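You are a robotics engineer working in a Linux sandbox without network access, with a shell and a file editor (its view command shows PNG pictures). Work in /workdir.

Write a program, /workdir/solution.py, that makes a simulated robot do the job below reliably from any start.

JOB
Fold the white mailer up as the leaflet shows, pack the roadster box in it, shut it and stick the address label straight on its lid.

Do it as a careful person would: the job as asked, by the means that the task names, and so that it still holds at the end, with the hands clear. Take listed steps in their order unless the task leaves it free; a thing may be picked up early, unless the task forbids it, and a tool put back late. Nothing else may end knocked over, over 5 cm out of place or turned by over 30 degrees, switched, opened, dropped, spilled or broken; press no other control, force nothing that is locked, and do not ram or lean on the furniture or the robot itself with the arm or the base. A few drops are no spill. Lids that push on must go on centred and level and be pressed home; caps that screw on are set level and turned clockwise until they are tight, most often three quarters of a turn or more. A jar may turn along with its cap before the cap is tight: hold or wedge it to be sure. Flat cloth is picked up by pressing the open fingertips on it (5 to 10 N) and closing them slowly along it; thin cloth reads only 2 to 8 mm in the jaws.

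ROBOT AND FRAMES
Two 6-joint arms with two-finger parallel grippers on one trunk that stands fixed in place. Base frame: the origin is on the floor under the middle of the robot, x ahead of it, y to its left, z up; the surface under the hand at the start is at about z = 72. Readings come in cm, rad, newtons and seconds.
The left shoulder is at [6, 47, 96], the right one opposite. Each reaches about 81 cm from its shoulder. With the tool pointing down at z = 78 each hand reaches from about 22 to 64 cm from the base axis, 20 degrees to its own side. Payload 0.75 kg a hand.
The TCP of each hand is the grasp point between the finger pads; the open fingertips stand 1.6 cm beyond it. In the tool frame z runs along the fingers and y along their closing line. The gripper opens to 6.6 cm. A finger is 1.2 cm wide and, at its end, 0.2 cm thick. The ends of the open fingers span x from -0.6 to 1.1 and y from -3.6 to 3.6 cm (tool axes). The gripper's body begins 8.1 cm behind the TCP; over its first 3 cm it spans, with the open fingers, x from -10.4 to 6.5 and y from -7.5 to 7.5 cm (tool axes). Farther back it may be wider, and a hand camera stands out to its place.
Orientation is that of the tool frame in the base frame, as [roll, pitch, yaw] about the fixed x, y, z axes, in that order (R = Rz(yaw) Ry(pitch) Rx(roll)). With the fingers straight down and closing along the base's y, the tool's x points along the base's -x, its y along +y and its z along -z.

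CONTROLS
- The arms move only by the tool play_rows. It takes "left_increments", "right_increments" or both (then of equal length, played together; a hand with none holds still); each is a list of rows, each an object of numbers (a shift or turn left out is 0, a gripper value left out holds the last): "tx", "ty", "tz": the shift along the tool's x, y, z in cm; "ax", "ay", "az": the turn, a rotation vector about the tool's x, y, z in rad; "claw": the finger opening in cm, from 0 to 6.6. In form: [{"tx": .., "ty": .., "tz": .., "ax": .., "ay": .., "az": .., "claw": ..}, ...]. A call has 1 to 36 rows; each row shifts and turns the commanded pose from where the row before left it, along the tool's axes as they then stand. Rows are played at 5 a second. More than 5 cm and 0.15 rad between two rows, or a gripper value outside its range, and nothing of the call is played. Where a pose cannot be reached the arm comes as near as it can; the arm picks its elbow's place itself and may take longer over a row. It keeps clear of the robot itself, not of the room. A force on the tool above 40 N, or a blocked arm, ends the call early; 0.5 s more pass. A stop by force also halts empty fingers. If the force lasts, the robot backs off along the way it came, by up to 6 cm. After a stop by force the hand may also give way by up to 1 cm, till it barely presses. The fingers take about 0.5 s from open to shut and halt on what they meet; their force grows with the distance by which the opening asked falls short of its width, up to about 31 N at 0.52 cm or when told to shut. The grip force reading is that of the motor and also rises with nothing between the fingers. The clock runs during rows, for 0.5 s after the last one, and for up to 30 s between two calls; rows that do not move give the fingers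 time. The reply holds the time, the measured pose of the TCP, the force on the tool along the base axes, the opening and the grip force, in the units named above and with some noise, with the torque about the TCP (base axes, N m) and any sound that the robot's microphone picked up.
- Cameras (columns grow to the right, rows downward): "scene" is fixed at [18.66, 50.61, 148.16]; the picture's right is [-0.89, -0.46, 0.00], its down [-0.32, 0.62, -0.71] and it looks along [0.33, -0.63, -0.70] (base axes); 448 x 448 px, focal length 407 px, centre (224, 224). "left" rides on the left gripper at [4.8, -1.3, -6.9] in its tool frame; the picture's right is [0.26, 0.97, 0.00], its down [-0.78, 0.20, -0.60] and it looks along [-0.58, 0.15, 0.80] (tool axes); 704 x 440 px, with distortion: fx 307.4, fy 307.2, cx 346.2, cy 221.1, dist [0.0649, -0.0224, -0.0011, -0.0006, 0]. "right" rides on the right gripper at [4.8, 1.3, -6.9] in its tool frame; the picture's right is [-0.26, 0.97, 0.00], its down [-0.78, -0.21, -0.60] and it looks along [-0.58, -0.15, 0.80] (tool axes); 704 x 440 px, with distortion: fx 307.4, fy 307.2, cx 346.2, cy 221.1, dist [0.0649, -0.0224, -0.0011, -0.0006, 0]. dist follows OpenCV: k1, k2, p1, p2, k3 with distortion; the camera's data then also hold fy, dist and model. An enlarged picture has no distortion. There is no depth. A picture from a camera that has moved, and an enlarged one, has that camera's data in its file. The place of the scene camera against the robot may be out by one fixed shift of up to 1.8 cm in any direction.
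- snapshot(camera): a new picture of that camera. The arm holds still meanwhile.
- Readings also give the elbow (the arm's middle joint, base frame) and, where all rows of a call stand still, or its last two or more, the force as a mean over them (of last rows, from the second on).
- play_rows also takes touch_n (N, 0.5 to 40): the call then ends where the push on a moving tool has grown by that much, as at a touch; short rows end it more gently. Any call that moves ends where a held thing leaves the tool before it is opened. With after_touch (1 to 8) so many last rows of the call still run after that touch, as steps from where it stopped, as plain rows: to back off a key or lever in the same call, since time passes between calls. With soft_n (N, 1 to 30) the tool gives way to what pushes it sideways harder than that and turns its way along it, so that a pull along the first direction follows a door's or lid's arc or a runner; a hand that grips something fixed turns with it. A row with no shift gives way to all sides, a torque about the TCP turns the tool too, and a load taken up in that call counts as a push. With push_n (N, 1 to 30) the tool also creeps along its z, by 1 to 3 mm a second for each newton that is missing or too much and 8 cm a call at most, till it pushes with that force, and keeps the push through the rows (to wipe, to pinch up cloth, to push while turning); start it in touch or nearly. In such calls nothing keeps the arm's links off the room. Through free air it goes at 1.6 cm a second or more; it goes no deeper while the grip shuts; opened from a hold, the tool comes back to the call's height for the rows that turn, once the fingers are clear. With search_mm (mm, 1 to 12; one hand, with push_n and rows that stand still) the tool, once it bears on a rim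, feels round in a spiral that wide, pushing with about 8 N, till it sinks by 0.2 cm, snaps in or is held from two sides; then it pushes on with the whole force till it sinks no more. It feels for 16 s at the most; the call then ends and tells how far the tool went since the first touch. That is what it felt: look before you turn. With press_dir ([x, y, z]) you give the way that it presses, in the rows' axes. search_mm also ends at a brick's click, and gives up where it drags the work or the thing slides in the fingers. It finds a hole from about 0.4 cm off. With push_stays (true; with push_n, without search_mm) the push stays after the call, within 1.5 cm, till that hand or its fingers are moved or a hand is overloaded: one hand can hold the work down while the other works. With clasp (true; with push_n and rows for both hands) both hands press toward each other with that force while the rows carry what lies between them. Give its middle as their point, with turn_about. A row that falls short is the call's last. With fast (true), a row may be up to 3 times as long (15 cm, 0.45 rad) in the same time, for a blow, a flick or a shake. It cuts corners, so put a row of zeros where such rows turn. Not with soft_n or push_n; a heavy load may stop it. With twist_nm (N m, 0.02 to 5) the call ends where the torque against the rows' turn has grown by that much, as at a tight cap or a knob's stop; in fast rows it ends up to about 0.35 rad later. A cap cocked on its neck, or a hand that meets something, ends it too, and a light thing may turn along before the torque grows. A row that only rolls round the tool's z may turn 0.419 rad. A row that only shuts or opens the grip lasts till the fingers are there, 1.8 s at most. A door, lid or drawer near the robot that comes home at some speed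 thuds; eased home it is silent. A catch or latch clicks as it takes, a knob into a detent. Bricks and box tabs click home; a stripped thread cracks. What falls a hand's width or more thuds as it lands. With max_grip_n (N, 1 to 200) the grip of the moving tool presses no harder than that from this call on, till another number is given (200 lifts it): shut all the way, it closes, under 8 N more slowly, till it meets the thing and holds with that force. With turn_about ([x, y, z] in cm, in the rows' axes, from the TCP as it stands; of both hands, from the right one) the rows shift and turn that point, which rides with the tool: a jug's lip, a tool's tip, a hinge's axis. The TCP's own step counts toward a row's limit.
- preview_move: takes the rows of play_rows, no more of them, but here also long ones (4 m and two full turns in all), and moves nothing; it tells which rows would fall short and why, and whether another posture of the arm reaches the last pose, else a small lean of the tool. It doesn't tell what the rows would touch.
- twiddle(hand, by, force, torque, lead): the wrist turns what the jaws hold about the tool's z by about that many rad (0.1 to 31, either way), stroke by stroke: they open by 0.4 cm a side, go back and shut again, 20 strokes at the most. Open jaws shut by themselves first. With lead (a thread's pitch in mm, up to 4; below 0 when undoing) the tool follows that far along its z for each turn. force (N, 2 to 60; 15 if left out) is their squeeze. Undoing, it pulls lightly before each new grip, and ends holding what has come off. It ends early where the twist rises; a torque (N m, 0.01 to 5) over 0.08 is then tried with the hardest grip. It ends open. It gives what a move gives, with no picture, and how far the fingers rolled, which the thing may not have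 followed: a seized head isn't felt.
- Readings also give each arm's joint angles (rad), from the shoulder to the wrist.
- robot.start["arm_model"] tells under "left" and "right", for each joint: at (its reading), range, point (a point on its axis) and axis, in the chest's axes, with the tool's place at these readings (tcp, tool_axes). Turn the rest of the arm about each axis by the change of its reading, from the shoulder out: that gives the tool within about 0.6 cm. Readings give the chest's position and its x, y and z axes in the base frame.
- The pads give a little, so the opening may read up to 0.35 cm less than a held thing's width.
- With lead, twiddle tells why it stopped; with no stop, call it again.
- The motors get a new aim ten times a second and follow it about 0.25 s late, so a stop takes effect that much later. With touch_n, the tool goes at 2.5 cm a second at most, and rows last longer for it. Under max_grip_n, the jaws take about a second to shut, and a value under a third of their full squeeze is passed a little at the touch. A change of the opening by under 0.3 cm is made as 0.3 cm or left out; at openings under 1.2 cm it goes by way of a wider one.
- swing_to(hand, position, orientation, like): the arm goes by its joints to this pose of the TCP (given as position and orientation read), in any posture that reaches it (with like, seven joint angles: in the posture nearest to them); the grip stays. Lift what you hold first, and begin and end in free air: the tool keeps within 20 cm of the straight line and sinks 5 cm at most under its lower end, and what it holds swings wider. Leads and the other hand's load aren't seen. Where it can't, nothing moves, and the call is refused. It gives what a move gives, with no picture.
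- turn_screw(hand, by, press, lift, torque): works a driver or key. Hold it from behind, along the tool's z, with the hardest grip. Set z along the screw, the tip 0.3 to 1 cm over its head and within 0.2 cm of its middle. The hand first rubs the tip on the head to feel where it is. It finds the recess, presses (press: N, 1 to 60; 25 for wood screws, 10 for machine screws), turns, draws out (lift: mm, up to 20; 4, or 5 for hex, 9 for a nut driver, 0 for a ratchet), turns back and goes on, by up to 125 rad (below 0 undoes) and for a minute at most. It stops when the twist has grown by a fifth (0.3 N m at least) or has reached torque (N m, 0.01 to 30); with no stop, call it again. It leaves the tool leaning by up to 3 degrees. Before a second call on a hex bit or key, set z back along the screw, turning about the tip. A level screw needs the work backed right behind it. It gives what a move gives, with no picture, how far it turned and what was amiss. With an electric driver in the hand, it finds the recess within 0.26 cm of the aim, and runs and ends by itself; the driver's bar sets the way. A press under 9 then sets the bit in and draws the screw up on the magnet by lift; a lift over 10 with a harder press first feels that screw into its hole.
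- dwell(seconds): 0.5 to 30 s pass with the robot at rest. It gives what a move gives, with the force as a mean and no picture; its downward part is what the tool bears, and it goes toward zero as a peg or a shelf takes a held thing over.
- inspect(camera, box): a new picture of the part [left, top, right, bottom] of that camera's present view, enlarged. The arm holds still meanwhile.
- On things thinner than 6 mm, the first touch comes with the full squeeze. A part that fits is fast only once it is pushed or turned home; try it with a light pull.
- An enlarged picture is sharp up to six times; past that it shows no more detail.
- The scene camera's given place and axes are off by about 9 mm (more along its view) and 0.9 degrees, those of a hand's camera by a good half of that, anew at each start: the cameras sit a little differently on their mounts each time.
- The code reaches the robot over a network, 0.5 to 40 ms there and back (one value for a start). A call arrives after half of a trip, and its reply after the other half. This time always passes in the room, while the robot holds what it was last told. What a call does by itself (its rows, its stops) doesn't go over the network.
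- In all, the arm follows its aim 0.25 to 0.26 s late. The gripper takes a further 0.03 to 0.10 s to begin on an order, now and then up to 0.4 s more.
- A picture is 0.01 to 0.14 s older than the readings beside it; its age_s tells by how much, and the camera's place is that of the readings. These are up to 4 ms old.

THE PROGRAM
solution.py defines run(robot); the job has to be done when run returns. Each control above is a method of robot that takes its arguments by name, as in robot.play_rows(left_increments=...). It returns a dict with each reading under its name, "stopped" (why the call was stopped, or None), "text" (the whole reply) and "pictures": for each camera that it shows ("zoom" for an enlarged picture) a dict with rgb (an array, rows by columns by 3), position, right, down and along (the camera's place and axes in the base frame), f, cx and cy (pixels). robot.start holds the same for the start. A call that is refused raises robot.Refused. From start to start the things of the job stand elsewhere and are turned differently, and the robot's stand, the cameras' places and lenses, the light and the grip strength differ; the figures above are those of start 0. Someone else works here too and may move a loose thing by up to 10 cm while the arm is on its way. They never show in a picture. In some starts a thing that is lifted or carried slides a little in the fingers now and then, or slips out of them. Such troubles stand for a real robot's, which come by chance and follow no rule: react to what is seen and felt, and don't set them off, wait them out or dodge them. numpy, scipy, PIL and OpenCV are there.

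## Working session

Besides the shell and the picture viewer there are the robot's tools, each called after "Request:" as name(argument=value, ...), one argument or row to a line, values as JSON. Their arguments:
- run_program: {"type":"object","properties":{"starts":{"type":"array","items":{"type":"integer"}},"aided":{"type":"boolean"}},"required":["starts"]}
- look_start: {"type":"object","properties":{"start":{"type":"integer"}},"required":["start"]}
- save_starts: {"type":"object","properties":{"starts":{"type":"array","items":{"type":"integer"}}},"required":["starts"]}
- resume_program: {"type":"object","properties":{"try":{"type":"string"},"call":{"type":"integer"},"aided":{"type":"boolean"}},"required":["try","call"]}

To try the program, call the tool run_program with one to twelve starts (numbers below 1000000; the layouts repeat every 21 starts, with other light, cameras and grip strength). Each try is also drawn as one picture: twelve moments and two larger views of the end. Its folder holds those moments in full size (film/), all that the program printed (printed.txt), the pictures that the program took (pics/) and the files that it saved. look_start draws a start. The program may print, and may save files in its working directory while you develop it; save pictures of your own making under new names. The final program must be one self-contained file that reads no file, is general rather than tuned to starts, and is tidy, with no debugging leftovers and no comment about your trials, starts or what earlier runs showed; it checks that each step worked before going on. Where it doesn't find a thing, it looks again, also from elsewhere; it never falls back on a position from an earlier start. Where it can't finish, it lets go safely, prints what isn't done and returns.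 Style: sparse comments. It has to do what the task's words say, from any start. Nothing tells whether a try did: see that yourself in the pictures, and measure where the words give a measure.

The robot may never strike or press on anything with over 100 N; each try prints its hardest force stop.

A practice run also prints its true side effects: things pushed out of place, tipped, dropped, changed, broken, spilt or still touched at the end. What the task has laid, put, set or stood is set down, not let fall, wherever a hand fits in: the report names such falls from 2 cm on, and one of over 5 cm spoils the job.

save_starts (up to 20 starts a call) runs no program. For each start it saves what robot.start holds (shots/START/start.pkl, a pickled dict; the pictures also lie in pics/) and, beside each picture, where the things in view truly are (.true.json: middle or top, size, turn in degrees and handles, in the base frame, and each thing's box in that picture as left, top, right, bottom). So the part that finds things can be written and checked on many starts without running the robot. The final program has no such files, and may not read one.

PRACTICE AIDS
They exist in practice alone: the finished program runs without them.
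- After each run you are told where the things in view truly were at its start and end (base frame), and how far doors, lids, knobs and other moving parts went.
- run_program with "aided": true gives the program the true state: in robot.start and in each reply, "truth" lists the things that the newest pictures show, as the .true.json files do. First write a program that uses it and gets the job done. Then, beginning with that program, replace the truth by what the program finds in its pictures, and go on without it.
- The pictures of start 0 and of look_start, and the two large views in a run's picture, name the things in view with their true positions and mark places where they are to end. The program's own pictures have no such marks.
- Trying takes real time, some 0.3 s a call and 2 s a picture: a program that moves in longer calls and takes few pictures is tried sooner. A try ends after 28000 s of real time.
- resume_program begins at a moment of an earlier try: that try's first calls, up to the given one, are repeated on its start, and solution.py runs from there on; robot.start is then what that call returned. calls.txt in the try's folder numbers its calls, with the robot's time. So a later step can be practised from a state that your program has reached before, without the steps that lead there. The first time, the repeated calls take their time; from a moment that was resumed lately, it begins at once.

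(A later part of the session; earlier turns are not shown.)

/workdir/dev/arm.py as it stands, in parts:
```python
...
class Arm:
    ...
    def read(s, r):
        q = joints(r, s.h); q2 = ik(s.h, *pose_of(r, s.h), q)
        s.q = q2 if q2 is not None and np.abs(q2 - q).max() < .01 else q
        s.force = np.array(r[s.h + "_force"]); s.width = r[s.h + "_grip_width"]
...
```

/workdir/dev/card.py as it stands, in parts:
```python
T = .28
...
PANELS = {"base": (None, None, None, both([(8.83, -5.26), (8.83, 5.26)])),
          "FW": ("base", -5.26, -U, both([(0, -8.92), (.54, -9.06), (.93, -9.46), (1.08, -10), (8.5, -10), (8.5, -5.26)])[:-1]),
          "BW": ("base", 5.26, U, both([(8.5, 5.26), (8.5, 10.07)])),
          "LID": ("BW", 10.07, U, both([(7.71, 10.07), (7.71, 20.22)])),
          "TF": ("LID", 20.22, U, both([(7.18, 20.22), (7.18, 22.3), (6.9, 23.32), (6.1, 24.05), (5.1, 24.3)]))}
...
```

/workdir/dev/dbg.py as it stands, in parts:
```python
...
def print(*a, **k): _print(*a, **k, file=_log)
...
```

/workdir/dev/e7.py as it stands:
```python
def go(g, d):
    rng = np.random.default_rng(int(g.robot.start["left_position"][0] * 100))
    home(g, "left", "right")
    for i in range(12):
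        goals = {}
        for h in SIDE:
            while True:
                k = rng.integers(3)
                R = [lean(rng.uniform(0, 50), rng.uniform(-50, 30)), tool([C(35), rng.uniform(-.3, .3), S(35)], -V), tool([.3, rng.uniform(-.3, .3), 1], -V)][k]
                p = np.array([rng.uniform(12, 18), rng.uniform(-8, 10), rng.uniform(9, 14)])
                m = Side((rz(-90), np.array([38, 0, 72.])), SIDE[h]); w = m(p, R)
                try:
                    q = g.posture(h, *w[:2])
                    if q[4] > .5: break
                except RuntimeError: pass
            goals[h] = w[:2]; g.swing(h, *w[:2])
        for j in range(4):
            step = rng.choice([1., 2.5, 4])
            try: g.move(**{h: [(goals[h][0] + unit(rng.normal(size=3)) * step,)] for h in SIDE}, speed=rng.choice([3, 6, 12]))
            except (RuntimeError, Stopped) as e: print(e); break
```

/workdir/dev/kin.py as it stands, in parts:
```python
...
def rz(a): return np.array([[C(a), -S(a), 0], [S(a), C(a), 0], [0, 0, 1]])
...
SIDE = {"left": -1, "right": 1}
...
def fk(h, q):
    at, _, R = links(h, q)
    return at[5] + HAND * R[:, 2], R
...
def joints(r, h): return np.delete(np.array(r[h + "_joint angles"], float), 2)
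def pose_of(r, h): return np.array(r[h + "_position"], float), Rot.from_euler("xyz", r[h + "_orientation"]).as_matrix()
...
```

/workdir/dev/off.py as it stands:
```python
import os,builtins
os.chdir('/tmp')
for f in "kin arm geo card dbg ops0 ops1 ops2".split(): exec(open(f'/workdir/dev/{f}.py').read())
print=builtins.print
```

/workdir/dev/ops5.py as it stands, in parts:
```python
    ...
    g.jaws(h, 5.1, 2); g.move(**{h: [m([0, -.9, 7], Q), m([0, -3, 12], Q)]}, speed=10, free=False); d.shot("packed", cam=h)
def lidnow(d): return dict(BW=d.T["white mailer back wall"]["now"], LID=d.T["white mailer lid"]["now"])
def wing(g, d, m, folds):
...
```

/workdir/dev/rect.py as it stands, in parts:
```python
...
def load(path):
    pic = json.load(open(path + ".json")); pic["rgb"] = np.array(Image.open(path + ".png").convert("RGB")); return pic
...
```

View /workdir/v/a.png

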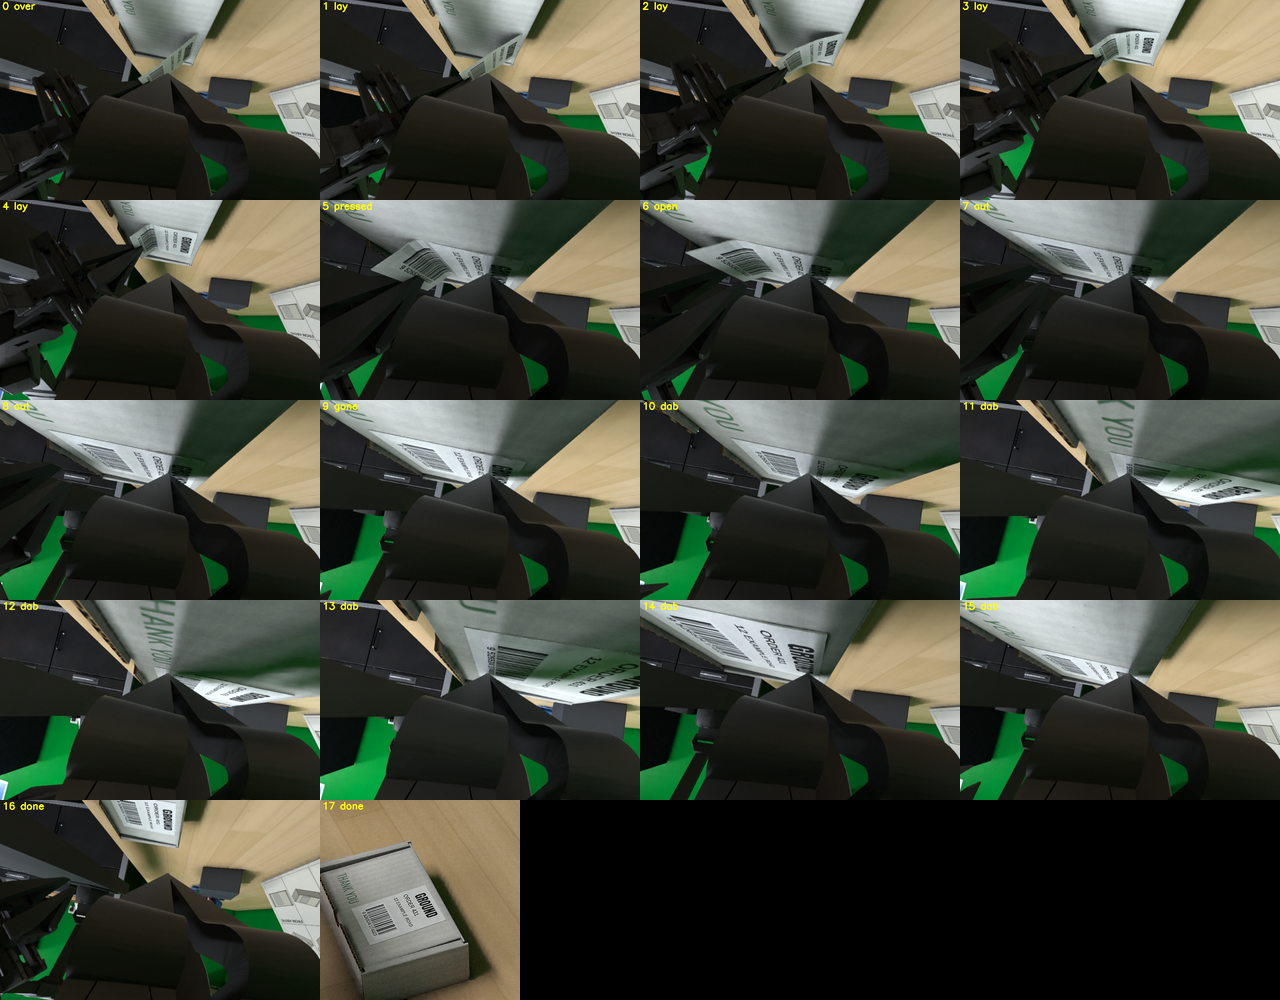

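```bash
cd /workdir; ls runs/098_start8 runs/098_start8/film; python3 -c "
from PIL import Image
im=Image.open('runs/098_start8/film.png'); print(im.size)
w,h=im.size; im.crop((0,h-int(h*.42),w,h)).save('v/a.png')"
```

```text
runs/098_start8:
calls.txt
d000.png
d001.png
d002.png
d003.png
d004.png
d005.png
d006.png
d007.png
d008.png
d009.png
d010.png
d011.png
d012.png
d013.png
d014.png
d015.png
d016.png
d017.png
data.pkl
film
film.png
log.txt
marks.pkl
pics
printed.txt
solution.py

runs/098_start8/film:
00_585s.png
01_585s.png
02_585s.png
03_616s.png
04_616s.png
05_616s.png
06_616s.png
07_616s.png
08_616s.png
09_632s.png
10_632s.png
11_632s.png
(1280, 1000)
```

View /workdir/v/a.png

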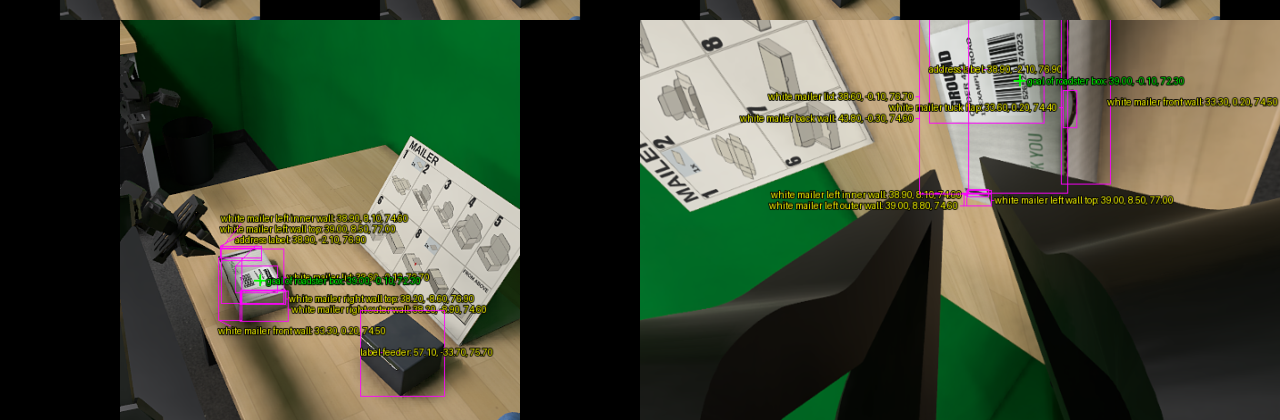

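```bash
cd /workdir; python3 - <<'E'
import pickle,numpy as np
from PIL import Image
ims=[pickle.load(open(f'shots/{i}/start.pkl','rb'))['pictures']['scene']['rgb'] for i in range(20)]
S=np.vstack([np.hstack(ims[k*5:k*5+5]) for k in range(4)])
Image.fromarray(S).resize((1500,1200),Image.LANCZOS).save('v/a.png')
E
cat dev/rect.py dev/t2.py dev/t4.py
```

```text
import numpy as np, cv2, pickle, json, sys
from PIL import Image
def proj(pic, P):
    d = P - np.array(pic["position"])
    x, y, z = d @ np.array(pic["right"]), d @ np.array(pic["down"]), d @ np.array(pic["along"])
    x, y = x / z, y / z
    if pic.get("dist") is not None:
        k1, k2, p1, p2, k3 = pic["dist"]; r2 = x * x + y * y
        k = 1 + k1 * r2 + k2 * r2 * r2 + k3 * r2 ** 3
        x, y = x * k + 2 * p1 * x * y + p2 * (r2 + 2 * x * x), y * k + p1 * (r2 + 2 * y * y) + 2 * p2 * x * y
    return np.stack([pic["f"] * x + pic["cx"], pic.get("fy", pic["f"]) * y + pic["cy"]], -1)
def load(path):
    pic = json.load(open(path + ".json")); pic["rgb"] = np.array(Image.open(path + ".png").convert("RGB")); return pic
def rect(pic, c, yaw, z, ur=(-22, 22), vr=(-13, 27), s=25):
    a = np.radians(yaw); U = np.array([np.cos(a), np.sin(a), 0]); V = np.array([-np.sin(a), np.cos(a), 0])
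    u, v = np.meshgrid(np.arange(ur[0], ur[1], 1 / s), np.arange(vr[1], vr[0], -1 / s))
    P = np.array([c[0], c[1], z]) + u[..., None] * U + v[..., None] * V
    q = proj(pic, P).astype(np.float32)
    return cv2.remap(pic["rgb"], q[..., 0] - .5, q[..., 1] - .5, cv2.INTER_CUBIC)
from kin import *
from rect import *
from scipy.optimize import least_squares
from scipy.ndimage import map_coordinates, gaussian_filter
HALF=np.array([(0,-9.0),(.5,-9.13),(.87,-9.5),(1,-10.0),(8.5,-10.0),(8.5,-9.85),(10.8,-9.65),(13.1,-8.2),(13.1,-5.85),(12.7,-5.45),(8.5,-5.45),(8.5,-5.3),(13.6,-5.3),(13.6,-4.9),(18.7,-4.6),(18.7,-3.65),(19,-3.45),(19,-1.85),(18.7,-1.65),
(18.7,1.65),(19,1.85),(19,3.45),(18.7,3.65),(18.7,4.6),(13.6,4.9),(13.6,5.3),(8.5,5.3),(8.5,5.45),(12.7,5.45),(13.1,5.85),(13.1,8.2),(10.8,9.65),(8.5,9.85),(8.5,10.07),(7.7,10.07),(7.7,10.4),(8.5,10.6),(9.2,11.1),(9.8,11.9),(11.3,14.7),(11.3,18.2),(7.7,19.5),(7.7,20.2),(7.1,20.2),(7.1,22.3),(6.85,23.3),(6.1,24.05),(5.1,24.3),(0,24.3)])
SLOT=np.array([(7.85,1.6),(7.85,3.7),(8.3,3.7),(8.3,1.6),(7.85,1.6)])
def samples(H,S,step=.25):
    P=[];N=[];I=[];k=0
    for poly,flips in ((H,[(1,1),(-1,1)]),(S,[(1,1),(-1,1),(1,-1),(-1,-1)])):
        for a,b in zip(poly[:-1],poly[1:]):
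            L=np.linalg.norm(b-a); d=(b-a)/L; n=np.array([d[1],-d[0]])
            if L>.5:
              for t in np.arange(.15,L-.149,step):
                for f in flips: P.append((a+d*t)*f);N.append(n*f);I.append((k,t/L))
            k+=1
    return np.c_[np.array(P),np.zeros(len(P))],np.c_[np.array(N),np.zeros(len(P))],np.array(I)
def cam_in(pic,M):
    c=dict(pic); R,t=M
    c['position']=R.T@(pic['position']-t)
    for k in('right','down','along'): c[k]=R.T@pic[k]
    return c
def moved(c,x):
    c=dict(c);R=Rot.from_rotvec(x[3:]).as_matrix();c['position']=c['position']+x[:3]
    for k in('right','down','along'): c[k]=R@c[k]
    return c
def edges(c,P,N,rng,B,dark):
    q=proj(c,P); n=proj(c,P+.05*N)-q; sc=np.linalg.norm(n,axis=1); n/=sc[:,None]
    t=proj(c,P+.05*np.c_[-N[:,1],N[:,0],N[:,2]])-q; m=np.c_[t[:,1],-t[:,0]]; m/=np.linalg.norm(m,axis=1)[:,None]; m*=np.sign((m*n).sum(1))[:,None]
    s=np.arange(-rng,rng+.1,.5); xy=q[:,None]+s[None,:,None]*m[:,None]-.5
    v=map_coordinates(B,[xy[...,1],xy[...,0]],order=1,mode='nearest')
    g=(v[:,:-2]-v[:,2:]); j=g[:,1:-1].argmax(1)+1; i=np.arange(len(j))
    a,b,d=g[i,j-1],g[i,j],g[i,j+1]; off=s[j+1]+.25*np.clip((a-d)/(a-2*b+d-1e-9),-1,1)
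    e=q+off[:,None]*m
    ok=(b>6)&(e[:,0]>3)&(e[:,0]<700)&(e[:,1]>3)&(e[:,1]<436)&((P-c['position'])@c['along']>3)
    ok[ok]&=~dark[e[ok,1].astype(int),e[ok,0].astype(int)]
    return e,m,ok,(m*n).sum(1)*sc/.05
def fit(c,P,N):
    B=c['rgb'][...,2].astype(float)
    dark=cv2.dilate(cv2.morphologyEx((c['rgb'].max(2)<65).astype('u1'),cv2.MORPH_OPEN,np.ones((7,7))),np.ones((11,11)))>0
    Bs=gaussian_filter(B,.7)
    for rng in (35,25,15,10,6,4,3,3):
        e,m,ok,sc=edges(c,P,N,rng,Bs,dark)
        r=least_squares(lambda x:((proj(moved(c,x),P[ok])-e[ok])*m[ok]).sum(1),np.zeros(6),loss='cauchy',f_scale=rng/6)
        c=moved(c,r.x)
    res=((e-proj(c,P))*m).sum(1)
    return c,res,ok,sc
if __name__=='__main__':
    st,log=pickle.load(open('../runs/006_start8/log.pkl','rb'))
    M=(rz(-84.85),np.array([37.9,-1.5,72.3]))
    P,N,I=samples(HALF,SLOT)
    out=[];D=[]
    for e in log:
        if 'pic' not in e: continue
        c0=cam_in(e['pic'],M); c,res,ok,sc=fit(c0,P,N)
        R0=np.c_[c0['right'],c0['down'],c0['along']];R1=np.c_[c['right'],c['down'],c['along']]
        print(e['h'][0],ok.sum(),np.median(abs(res[ok])).round(2),M[0]@(c['position']-c0['position']),M[0]@np.degrees(Rot.from_matrix(R1@R0.T).as_rotvec()),end=' | ' if len(out)%2==0 else '\n')
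        out.append((e,c0,c,np.median(abs(res[ok]))))
        if out[-1][3]<.6: D.append(np.where(ok,res/sc,np.nan))
    D=np.array(D); A=np.r_[HALF[:-1],SLOT[:-1]];Bq=np.r_[HALF[1:],SLOT[1:]]
    for k in np.unique(I[:,0]).astype(int):
        print(A[k],Bq[k],[np.nanmedian(D[:,(I[:,0]==k)&((I[:,1]>=.5)==b)]).round(2).item() for b in (0,1)],end='; ')
    pickle.dump(out,open('fit.pkl','wb'))
from kin import *
from scipy.optimize import least_squares
D=pickle.load(open('fit2.pkl','rb'))
for h in SIDE:
    d=[x for x in D if x[0]['h']==h]
    rows=[]
    for e,pc,Rc in d:
        p,R=pose_of(e['r2'],h); c=e['pic']; Rn=np.c_[c['right'],c['down'],c['along']]
        rows.append((R.T@(c['position']-p),Rot.from_matrix(R.T@Rn).as_rotvec()))
    cp=np.mean([r[0] for r in rows],0); cR=Rot.from_rotvec(np.mean([r[1] for r in rows],0)).as_matrix()
    print(h,cp,np.std([r[0] for r in rows],0), cR.round(4).tolist())
    def torque(q):
        # gravity torque of a unit mass at tool centre about each joint
        T=[]
        p0,R0=fk(h,q); z0=(p0-12*R0[:,2])[2]
        for j in range(6):
            dq=np.zeros(6);dq[j]=1e-4;p1,R1=fk(h,q+dq);T.append(-((p1-12*R1[:,2])[2]-z0)/1e-4)
        return np.array(T)
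    TQ=[torque(joints(e['r2'],h)) for e,_,_ in d]
    for name,mask in dict(off=[1,0,0,0,0,0],offcam=[1,1,0,0,0,0],tool=[0,0,0,0,0,1],toolcam=[0,1,0,0,0,0],sag=[1,1,1,0,0,0],back=[1,1,0,1,0,0],base=[1,1,0,0,1,0],all=[1,1,1,1,1,0]).items():
        mask=np.repeat(mask,6).astype(bool)
        def f(y):
            x=np.zeros(36);x[mask]=y; r=[]
            for (e,pc,Rc),tq in zip(d,TQ):
                q=joints(e['r2'],h); s=np.sign(e['qs'][-1]-q)
                p,R=fk(h,q+np.radians(x[:6]+x[12:18]*tq/30+x[18:24]*s))
                B=Rot.from_rotvec(np.radians(x[27:30])).as_matrix(); p=B@(p-[35,0,72])+[35,0,72]+x[24:27];R=B@R
                p=p+x[30:33];R=Rot.from_rotvec(np.radians(x[33:36])).as_matrix()@R
                pm=p+R@(cp+x[6:9]);Rm=R@Rot.from_rotvec(np.radians(x[9:12])).as_matrix()@cR
                r.append(np.r_[pc+Rc@cR.T@(-cp+[0,0,1.6])-(pm+Rm@cR.T@(-cp+[0,0,1.6])),np.degrees(Rot.from_matrix(Rc@Rm.T).as_rotvec())*.3])
            return np.r_[np.ravel(r),y*.03]
        r=least_squares(f,np.zeros(mask.sum()),loss='soft_l1',f_scale=.2); E=r.fun[:6*len(d)].reshape(-1,6)/[1,1,1,.3,.3,.3]
        print(name,'rms',E.std(0),'x',r.x)
    for e,pc,Rc in d[:10]:
        p,R=pose_of(e['r2'],h); Rt=Rc@cR.T; print('   tcp err',pc-Rt@cp-p,'tool-frame',R.T@(pc-Rt@cp-p),np.degrees(Rot.from_matrix(R.T@Rt).as_rotvec()))
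```

View /workdir/v/a.png

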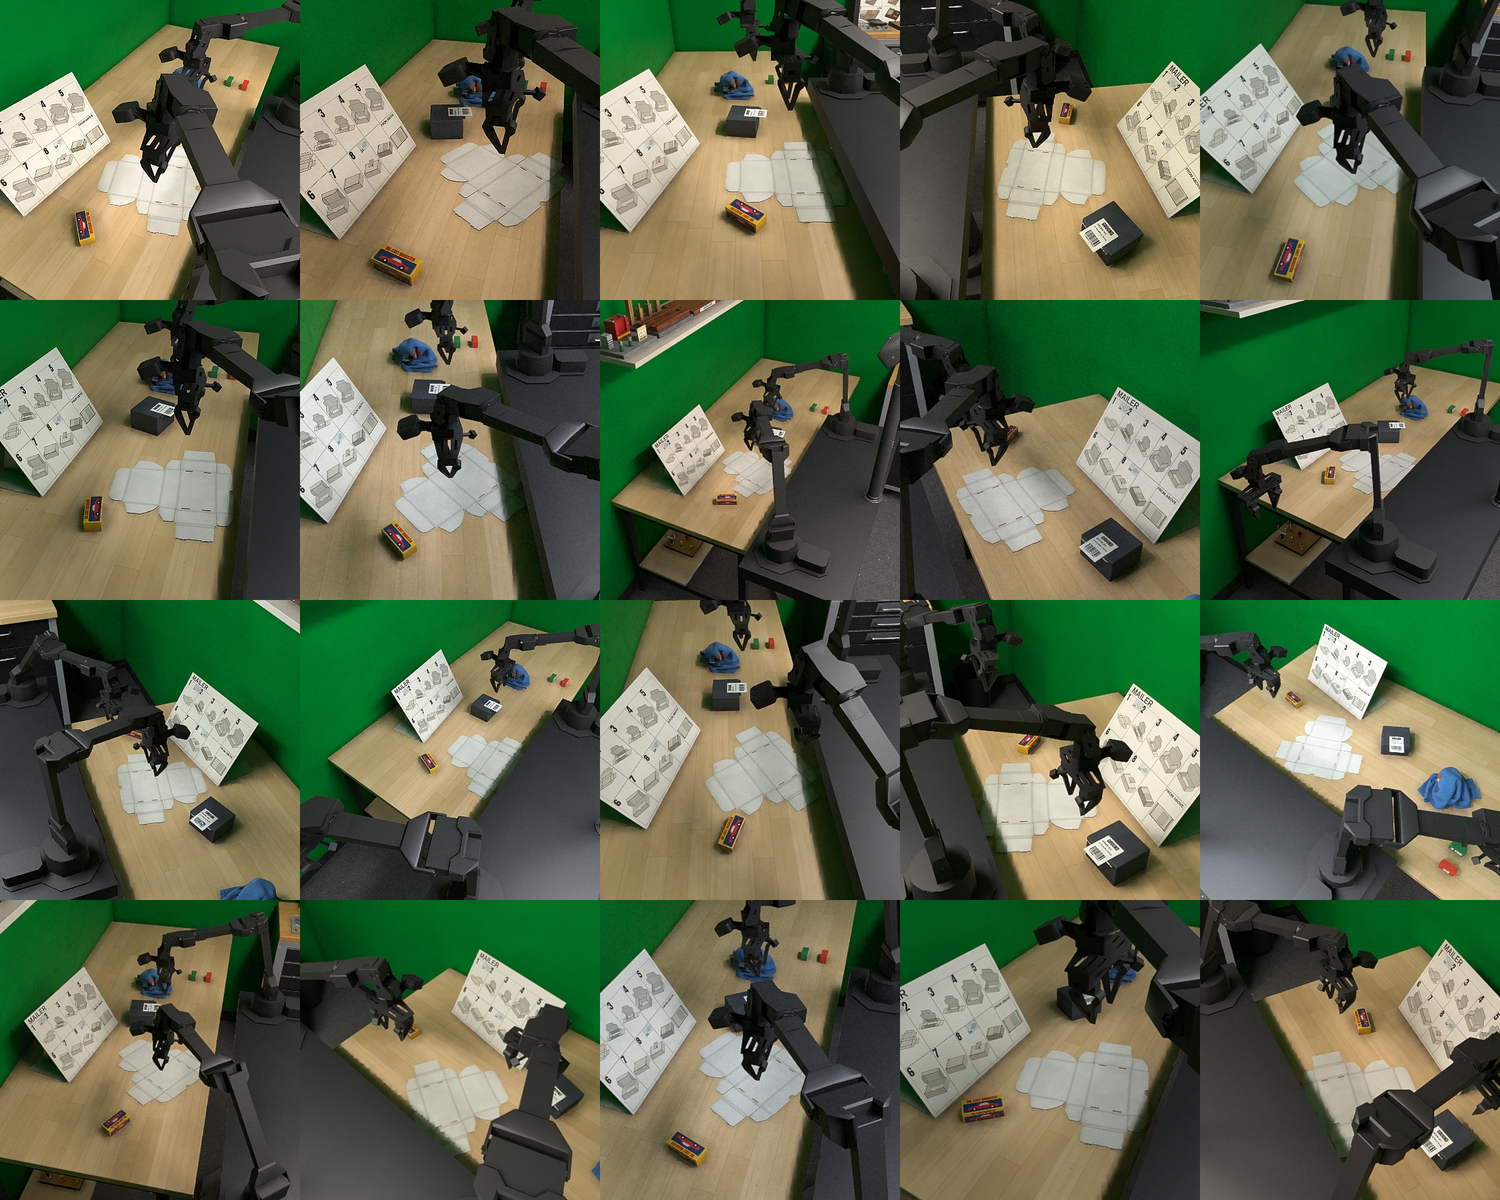

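```bash
cd /workdir; cat > /tmp/t.py <<'E'
exec(open('/workdir/dev/off.py').read())
import glob
LAY={}
tiles=[]
for i in range(20):
    st=pickle.load(open(f'/workdir/shots/{i}/start.pkl','rb')); T={}
    for f in glob.glob(f'/workdir/shots/{i}/pics/*.true.json'):
        J=json.load(open(f)); J=J if isinstance(J,list) else J.get('things',J)
        for t in J: T[t['name']]=t
    LAY[i]=T
    e=max(np.linalg.norm(fk(h,joints(st,h))[0]-pose_of(st,h)[0]) for h in SIDE)
    l=T.get('mailer leaflet'); print(i,'fk',round(e,2),T['white mailer']['centre'][2],'leaf',l and (l['centre'],l['yaw'],l['size']),'box',T.get('roadster box',{}).get('yaw'),T.get('roadster box',{}).get('size'), 'L',np.round(st['left_position']),'R',np.round(st['right_position']))
    im=np.full((300,375,3),255,'u1'); px=lambda P:np.int32(np.c_[150-P[:,1]*3,290-P[:,0]*3])
    def box(t,c):
        s=np.array(t['size'][:2])/2; P=np.array([[1,1],[1,-1],[-1,-1],[-1,1]])*s@rz(t['yaw'])[:2,:2].T+t['centre'][:2]; cv2.polylines(im,[px(P)],True,c,1)
    for n,t in T.items():
        if 'white' not in n and 'size' in t and 'yaw' in t: box(t,(200,0,0))
    for M,c in (((T['white mailer']['yaw'],T['white mailer']['centre'][:2]),(150,150,150)),((-90,[35,-2]),(0,0,255))):
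        for n,p in PANELS.items(): cv2.polylines(im,[px(np.array(p[3])@rz(M[0])[:2,:2].T+M[1])],True,c,1)
    cv2.line(im,(0,290-54),(375,290-54),(0,150,0)); cv2.putText(im,str(i),(5,20),0,.7,(0,0,0),2); tiles.append(im)
pickle.dump(LAY,open('/workdir/dev/lay.pkl','wb'))
Image.fromarray(np.vstack([np.hstack(tiles[k*4:k*4+4]) for k in range(5)])).save('/workdir/v/a.png')
E
python3 /tmp/t.py
```

```text
0 fk 0.08 72.1 leaf None box 136.0 [10.0, 4.4, 3.4] L [ 33.  13. 102.] R [ 38. -18. 101.]
1 fk 0.06 72.1 leaf None box 170.0 [10.0, 4.4, 3.4] L [ 35.   7. 101.] R [ 37. -29.  99.]
2 fk 0.07 72.1 leaf None box -39.0 [10.0, 4.4, 3.4] L [ 35.   3. 102.] R [ 42. -37. 101.]
3 fk 0.08 72.1 leaf None box -110.0 [10.0, 4.4, 3.4] L [41. 10. 96.] R [ 37. -19. 102.]
4 fk 0.05 72.1 leaf None box 88.0 [10.0, 4.4, 3.4] L [35.  4. 98.] R [ 37. -41. 100.]
5 fk 0.08 72.1 leaf None box -73.0 [10.0, 4.4, 3.4] L [ 34.   9. 102.] R [ 42. -24.  99.]
6 fk 0.07 72.1 leaf None box 128.0 [10.0, 4.4, 3.4] L [40. 13. 96.] R [ 39. -26. 102.]
7 fk 0.05 72.1 leaf None box -155.0 [10.0, 4.4, 3.4] L [ 34.  10. 103.] R [ 43. -32.  98.]
8 fk 0.08 72.1 leaf None box 41.0 [10.0, 4.4, 3.4] L [34. 11. 99.] R [ 33. -14. 102.]
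9 fk 0.05 72.1 leaf None box -60.0 [10.0, 4.4, 3.4] L [38. 64. 97.] R [ 39. -34.  99.]
10 fk 0.04 72.1 leaf None box -46.0 [10.0, 4.4, 3.4] L [35.  0. 96.] R [ 38. -34. 101.]
11 fk 0.04 72.1 leaf ([75.1, -20.4, 85.3], -84.0, [42.0, 19.3, 26.5]) box 157.0 [10.0, 4.4, 3.4] L [ 39.  62. 105.] R [ 41. -31.  99.]
12 fk 0.08 72.1 leaf None box -115.0 [10.0, 4.4, 3.4] L [ 29.  -1. 104.] R [ 41. -39. 105.]
13 fk 0.08 72.1 leaf None box -139.0 [10.0, 4.4, 3.4] L [ 29.   2. 105.] R [ 38. -44.  96.]
14 fk 0.04 72.1 leaf None box 81.0 [10.0, 4.4, 3.4] L [ 34.  10. 103.] R [ 28. -76.  97.]
15 fk 0.09 72.1 leaf None box 58.0 [10.0, 4.4, 3.4] L [41.  6. 95.] R [ 48. -33.  99.]
16 fk 0.04 72.1 leaf None box -100.0 [10.0, 4.4, 3.4] L [ 29.   2. 104.] R [ 41. -34. 103.]
17 fk 0.06 72.1 leaf None box -19.0 [10.0, 4.4, 3.4] L [34.  8. 99.] R [ 44. -26. 101.]
18 fk 0.04 72.1 leaf None box -138.0 [10.0, 4.4, 3.4] L [ 33.  14. 106.] R [ 38. -18. 100.]
19 fk 0.06 72.1 leaf None box 73.0 [10.0, 4.4, 3.4] L [ 35.   7. 100.] R [ 48. -35.  99.]
```

View /workdir/v/a.png

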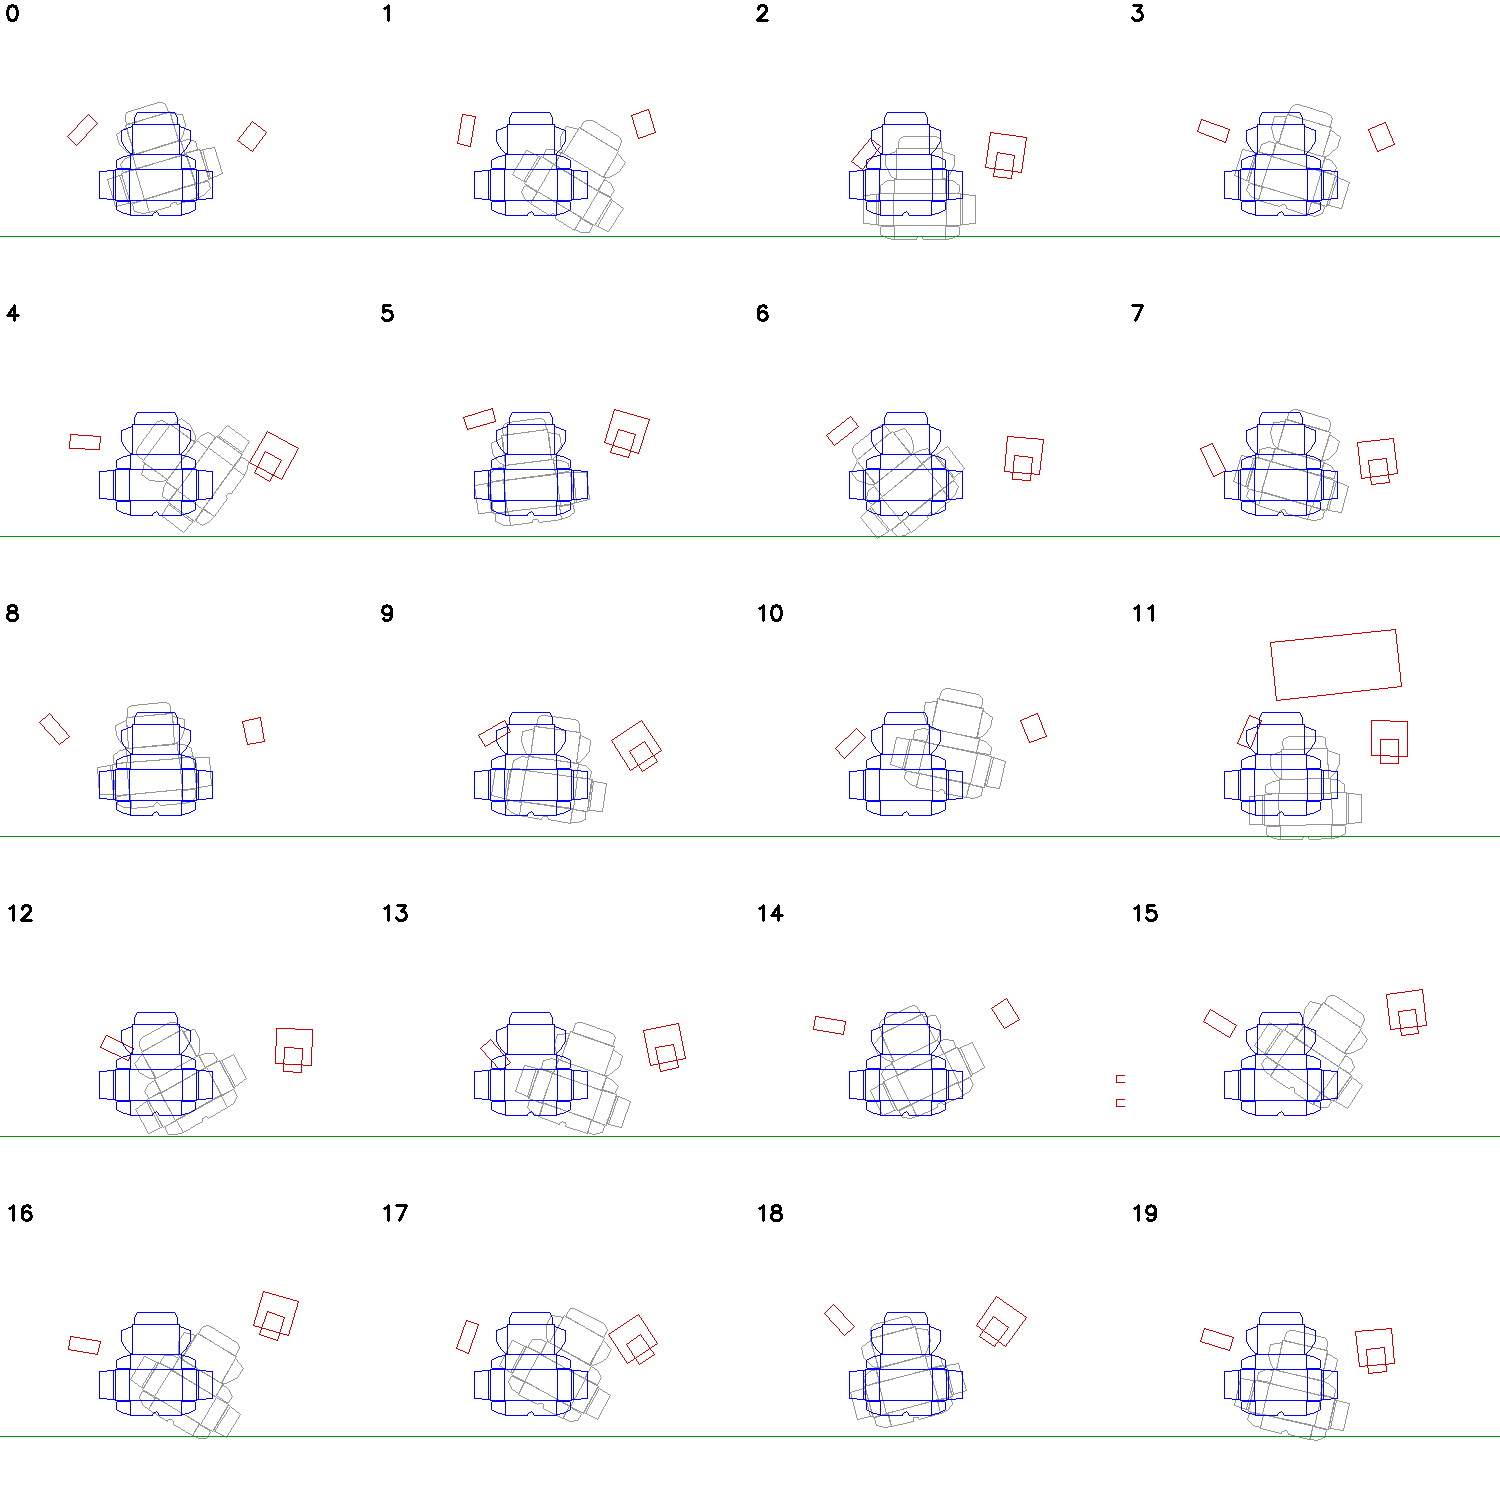

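```bash
cd /workdir; for r in 068 079 083 091; do d=$(ls -d runs/${r}_*); python3 - <<E
from PIL import Image; import glob
print("$d",[(f[-8:-4]) for f in sorted(glob.glob("$d/d0*.png")) if Image.open(f).size[0]==704])
E
done; ls runs/083_start8/pics | head -5; python3 - <<'E'
import pickle,numpy as np,glob
from PIL import Image
st,log=pickle.load(open('/workdir/runs/006_start8/log.pkl','rb'))
P=[e['pic']['rgb'] for e in log if 'pic' in e]
print([ (k,type(v)) for k,v in [e for e in log if 'pic' in e][0]['pic'].items()])
def L(r,k):
    f=[f for f in sorted(glob.glob(f'/workdir/runs/{r}_*/d0*.png')) if Image.open(f).size[0]==704]; return np.array(Image.open(f[k]))
Image.fromarray(np.vstack([np.hstack([P[3],L('083',1)]),np.hstack([L('083',2),L('091',0)])])).save('/workdir/v/a.png')
E
```

```text
runs/068_start8 ['d000', 'd013']
runs/079_start8 []
runs/083_start8 ['d000', 'd001', 'd002', 'd012', 'd013']
runs/091_start8 ['d001', 'd002', 'd003', 'd004', 'd007', 'd008', 'd009', 'd010']
317_zoom.json
317_zoom.png
330_left.json
330_left.png
337_left.json
[('position', <class 'numpy.ndarray'>), ('right', <class 'numpy.ndarray'>), ('down', <class 'numpy.ndarray'>), ('along', <class 'numpy.ndarray'>), ('f', <class 'float'>), ('cx', <class 'float'>), ('cy', <class 'float'>), ('fy', <class 'float'>), ('dist', <class 'numpy.ndarray'>), ('model', <class 'str'>), ('age_s', <class 'float'>), ('rgb', <class 'numpy.ndarray'>)]
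```

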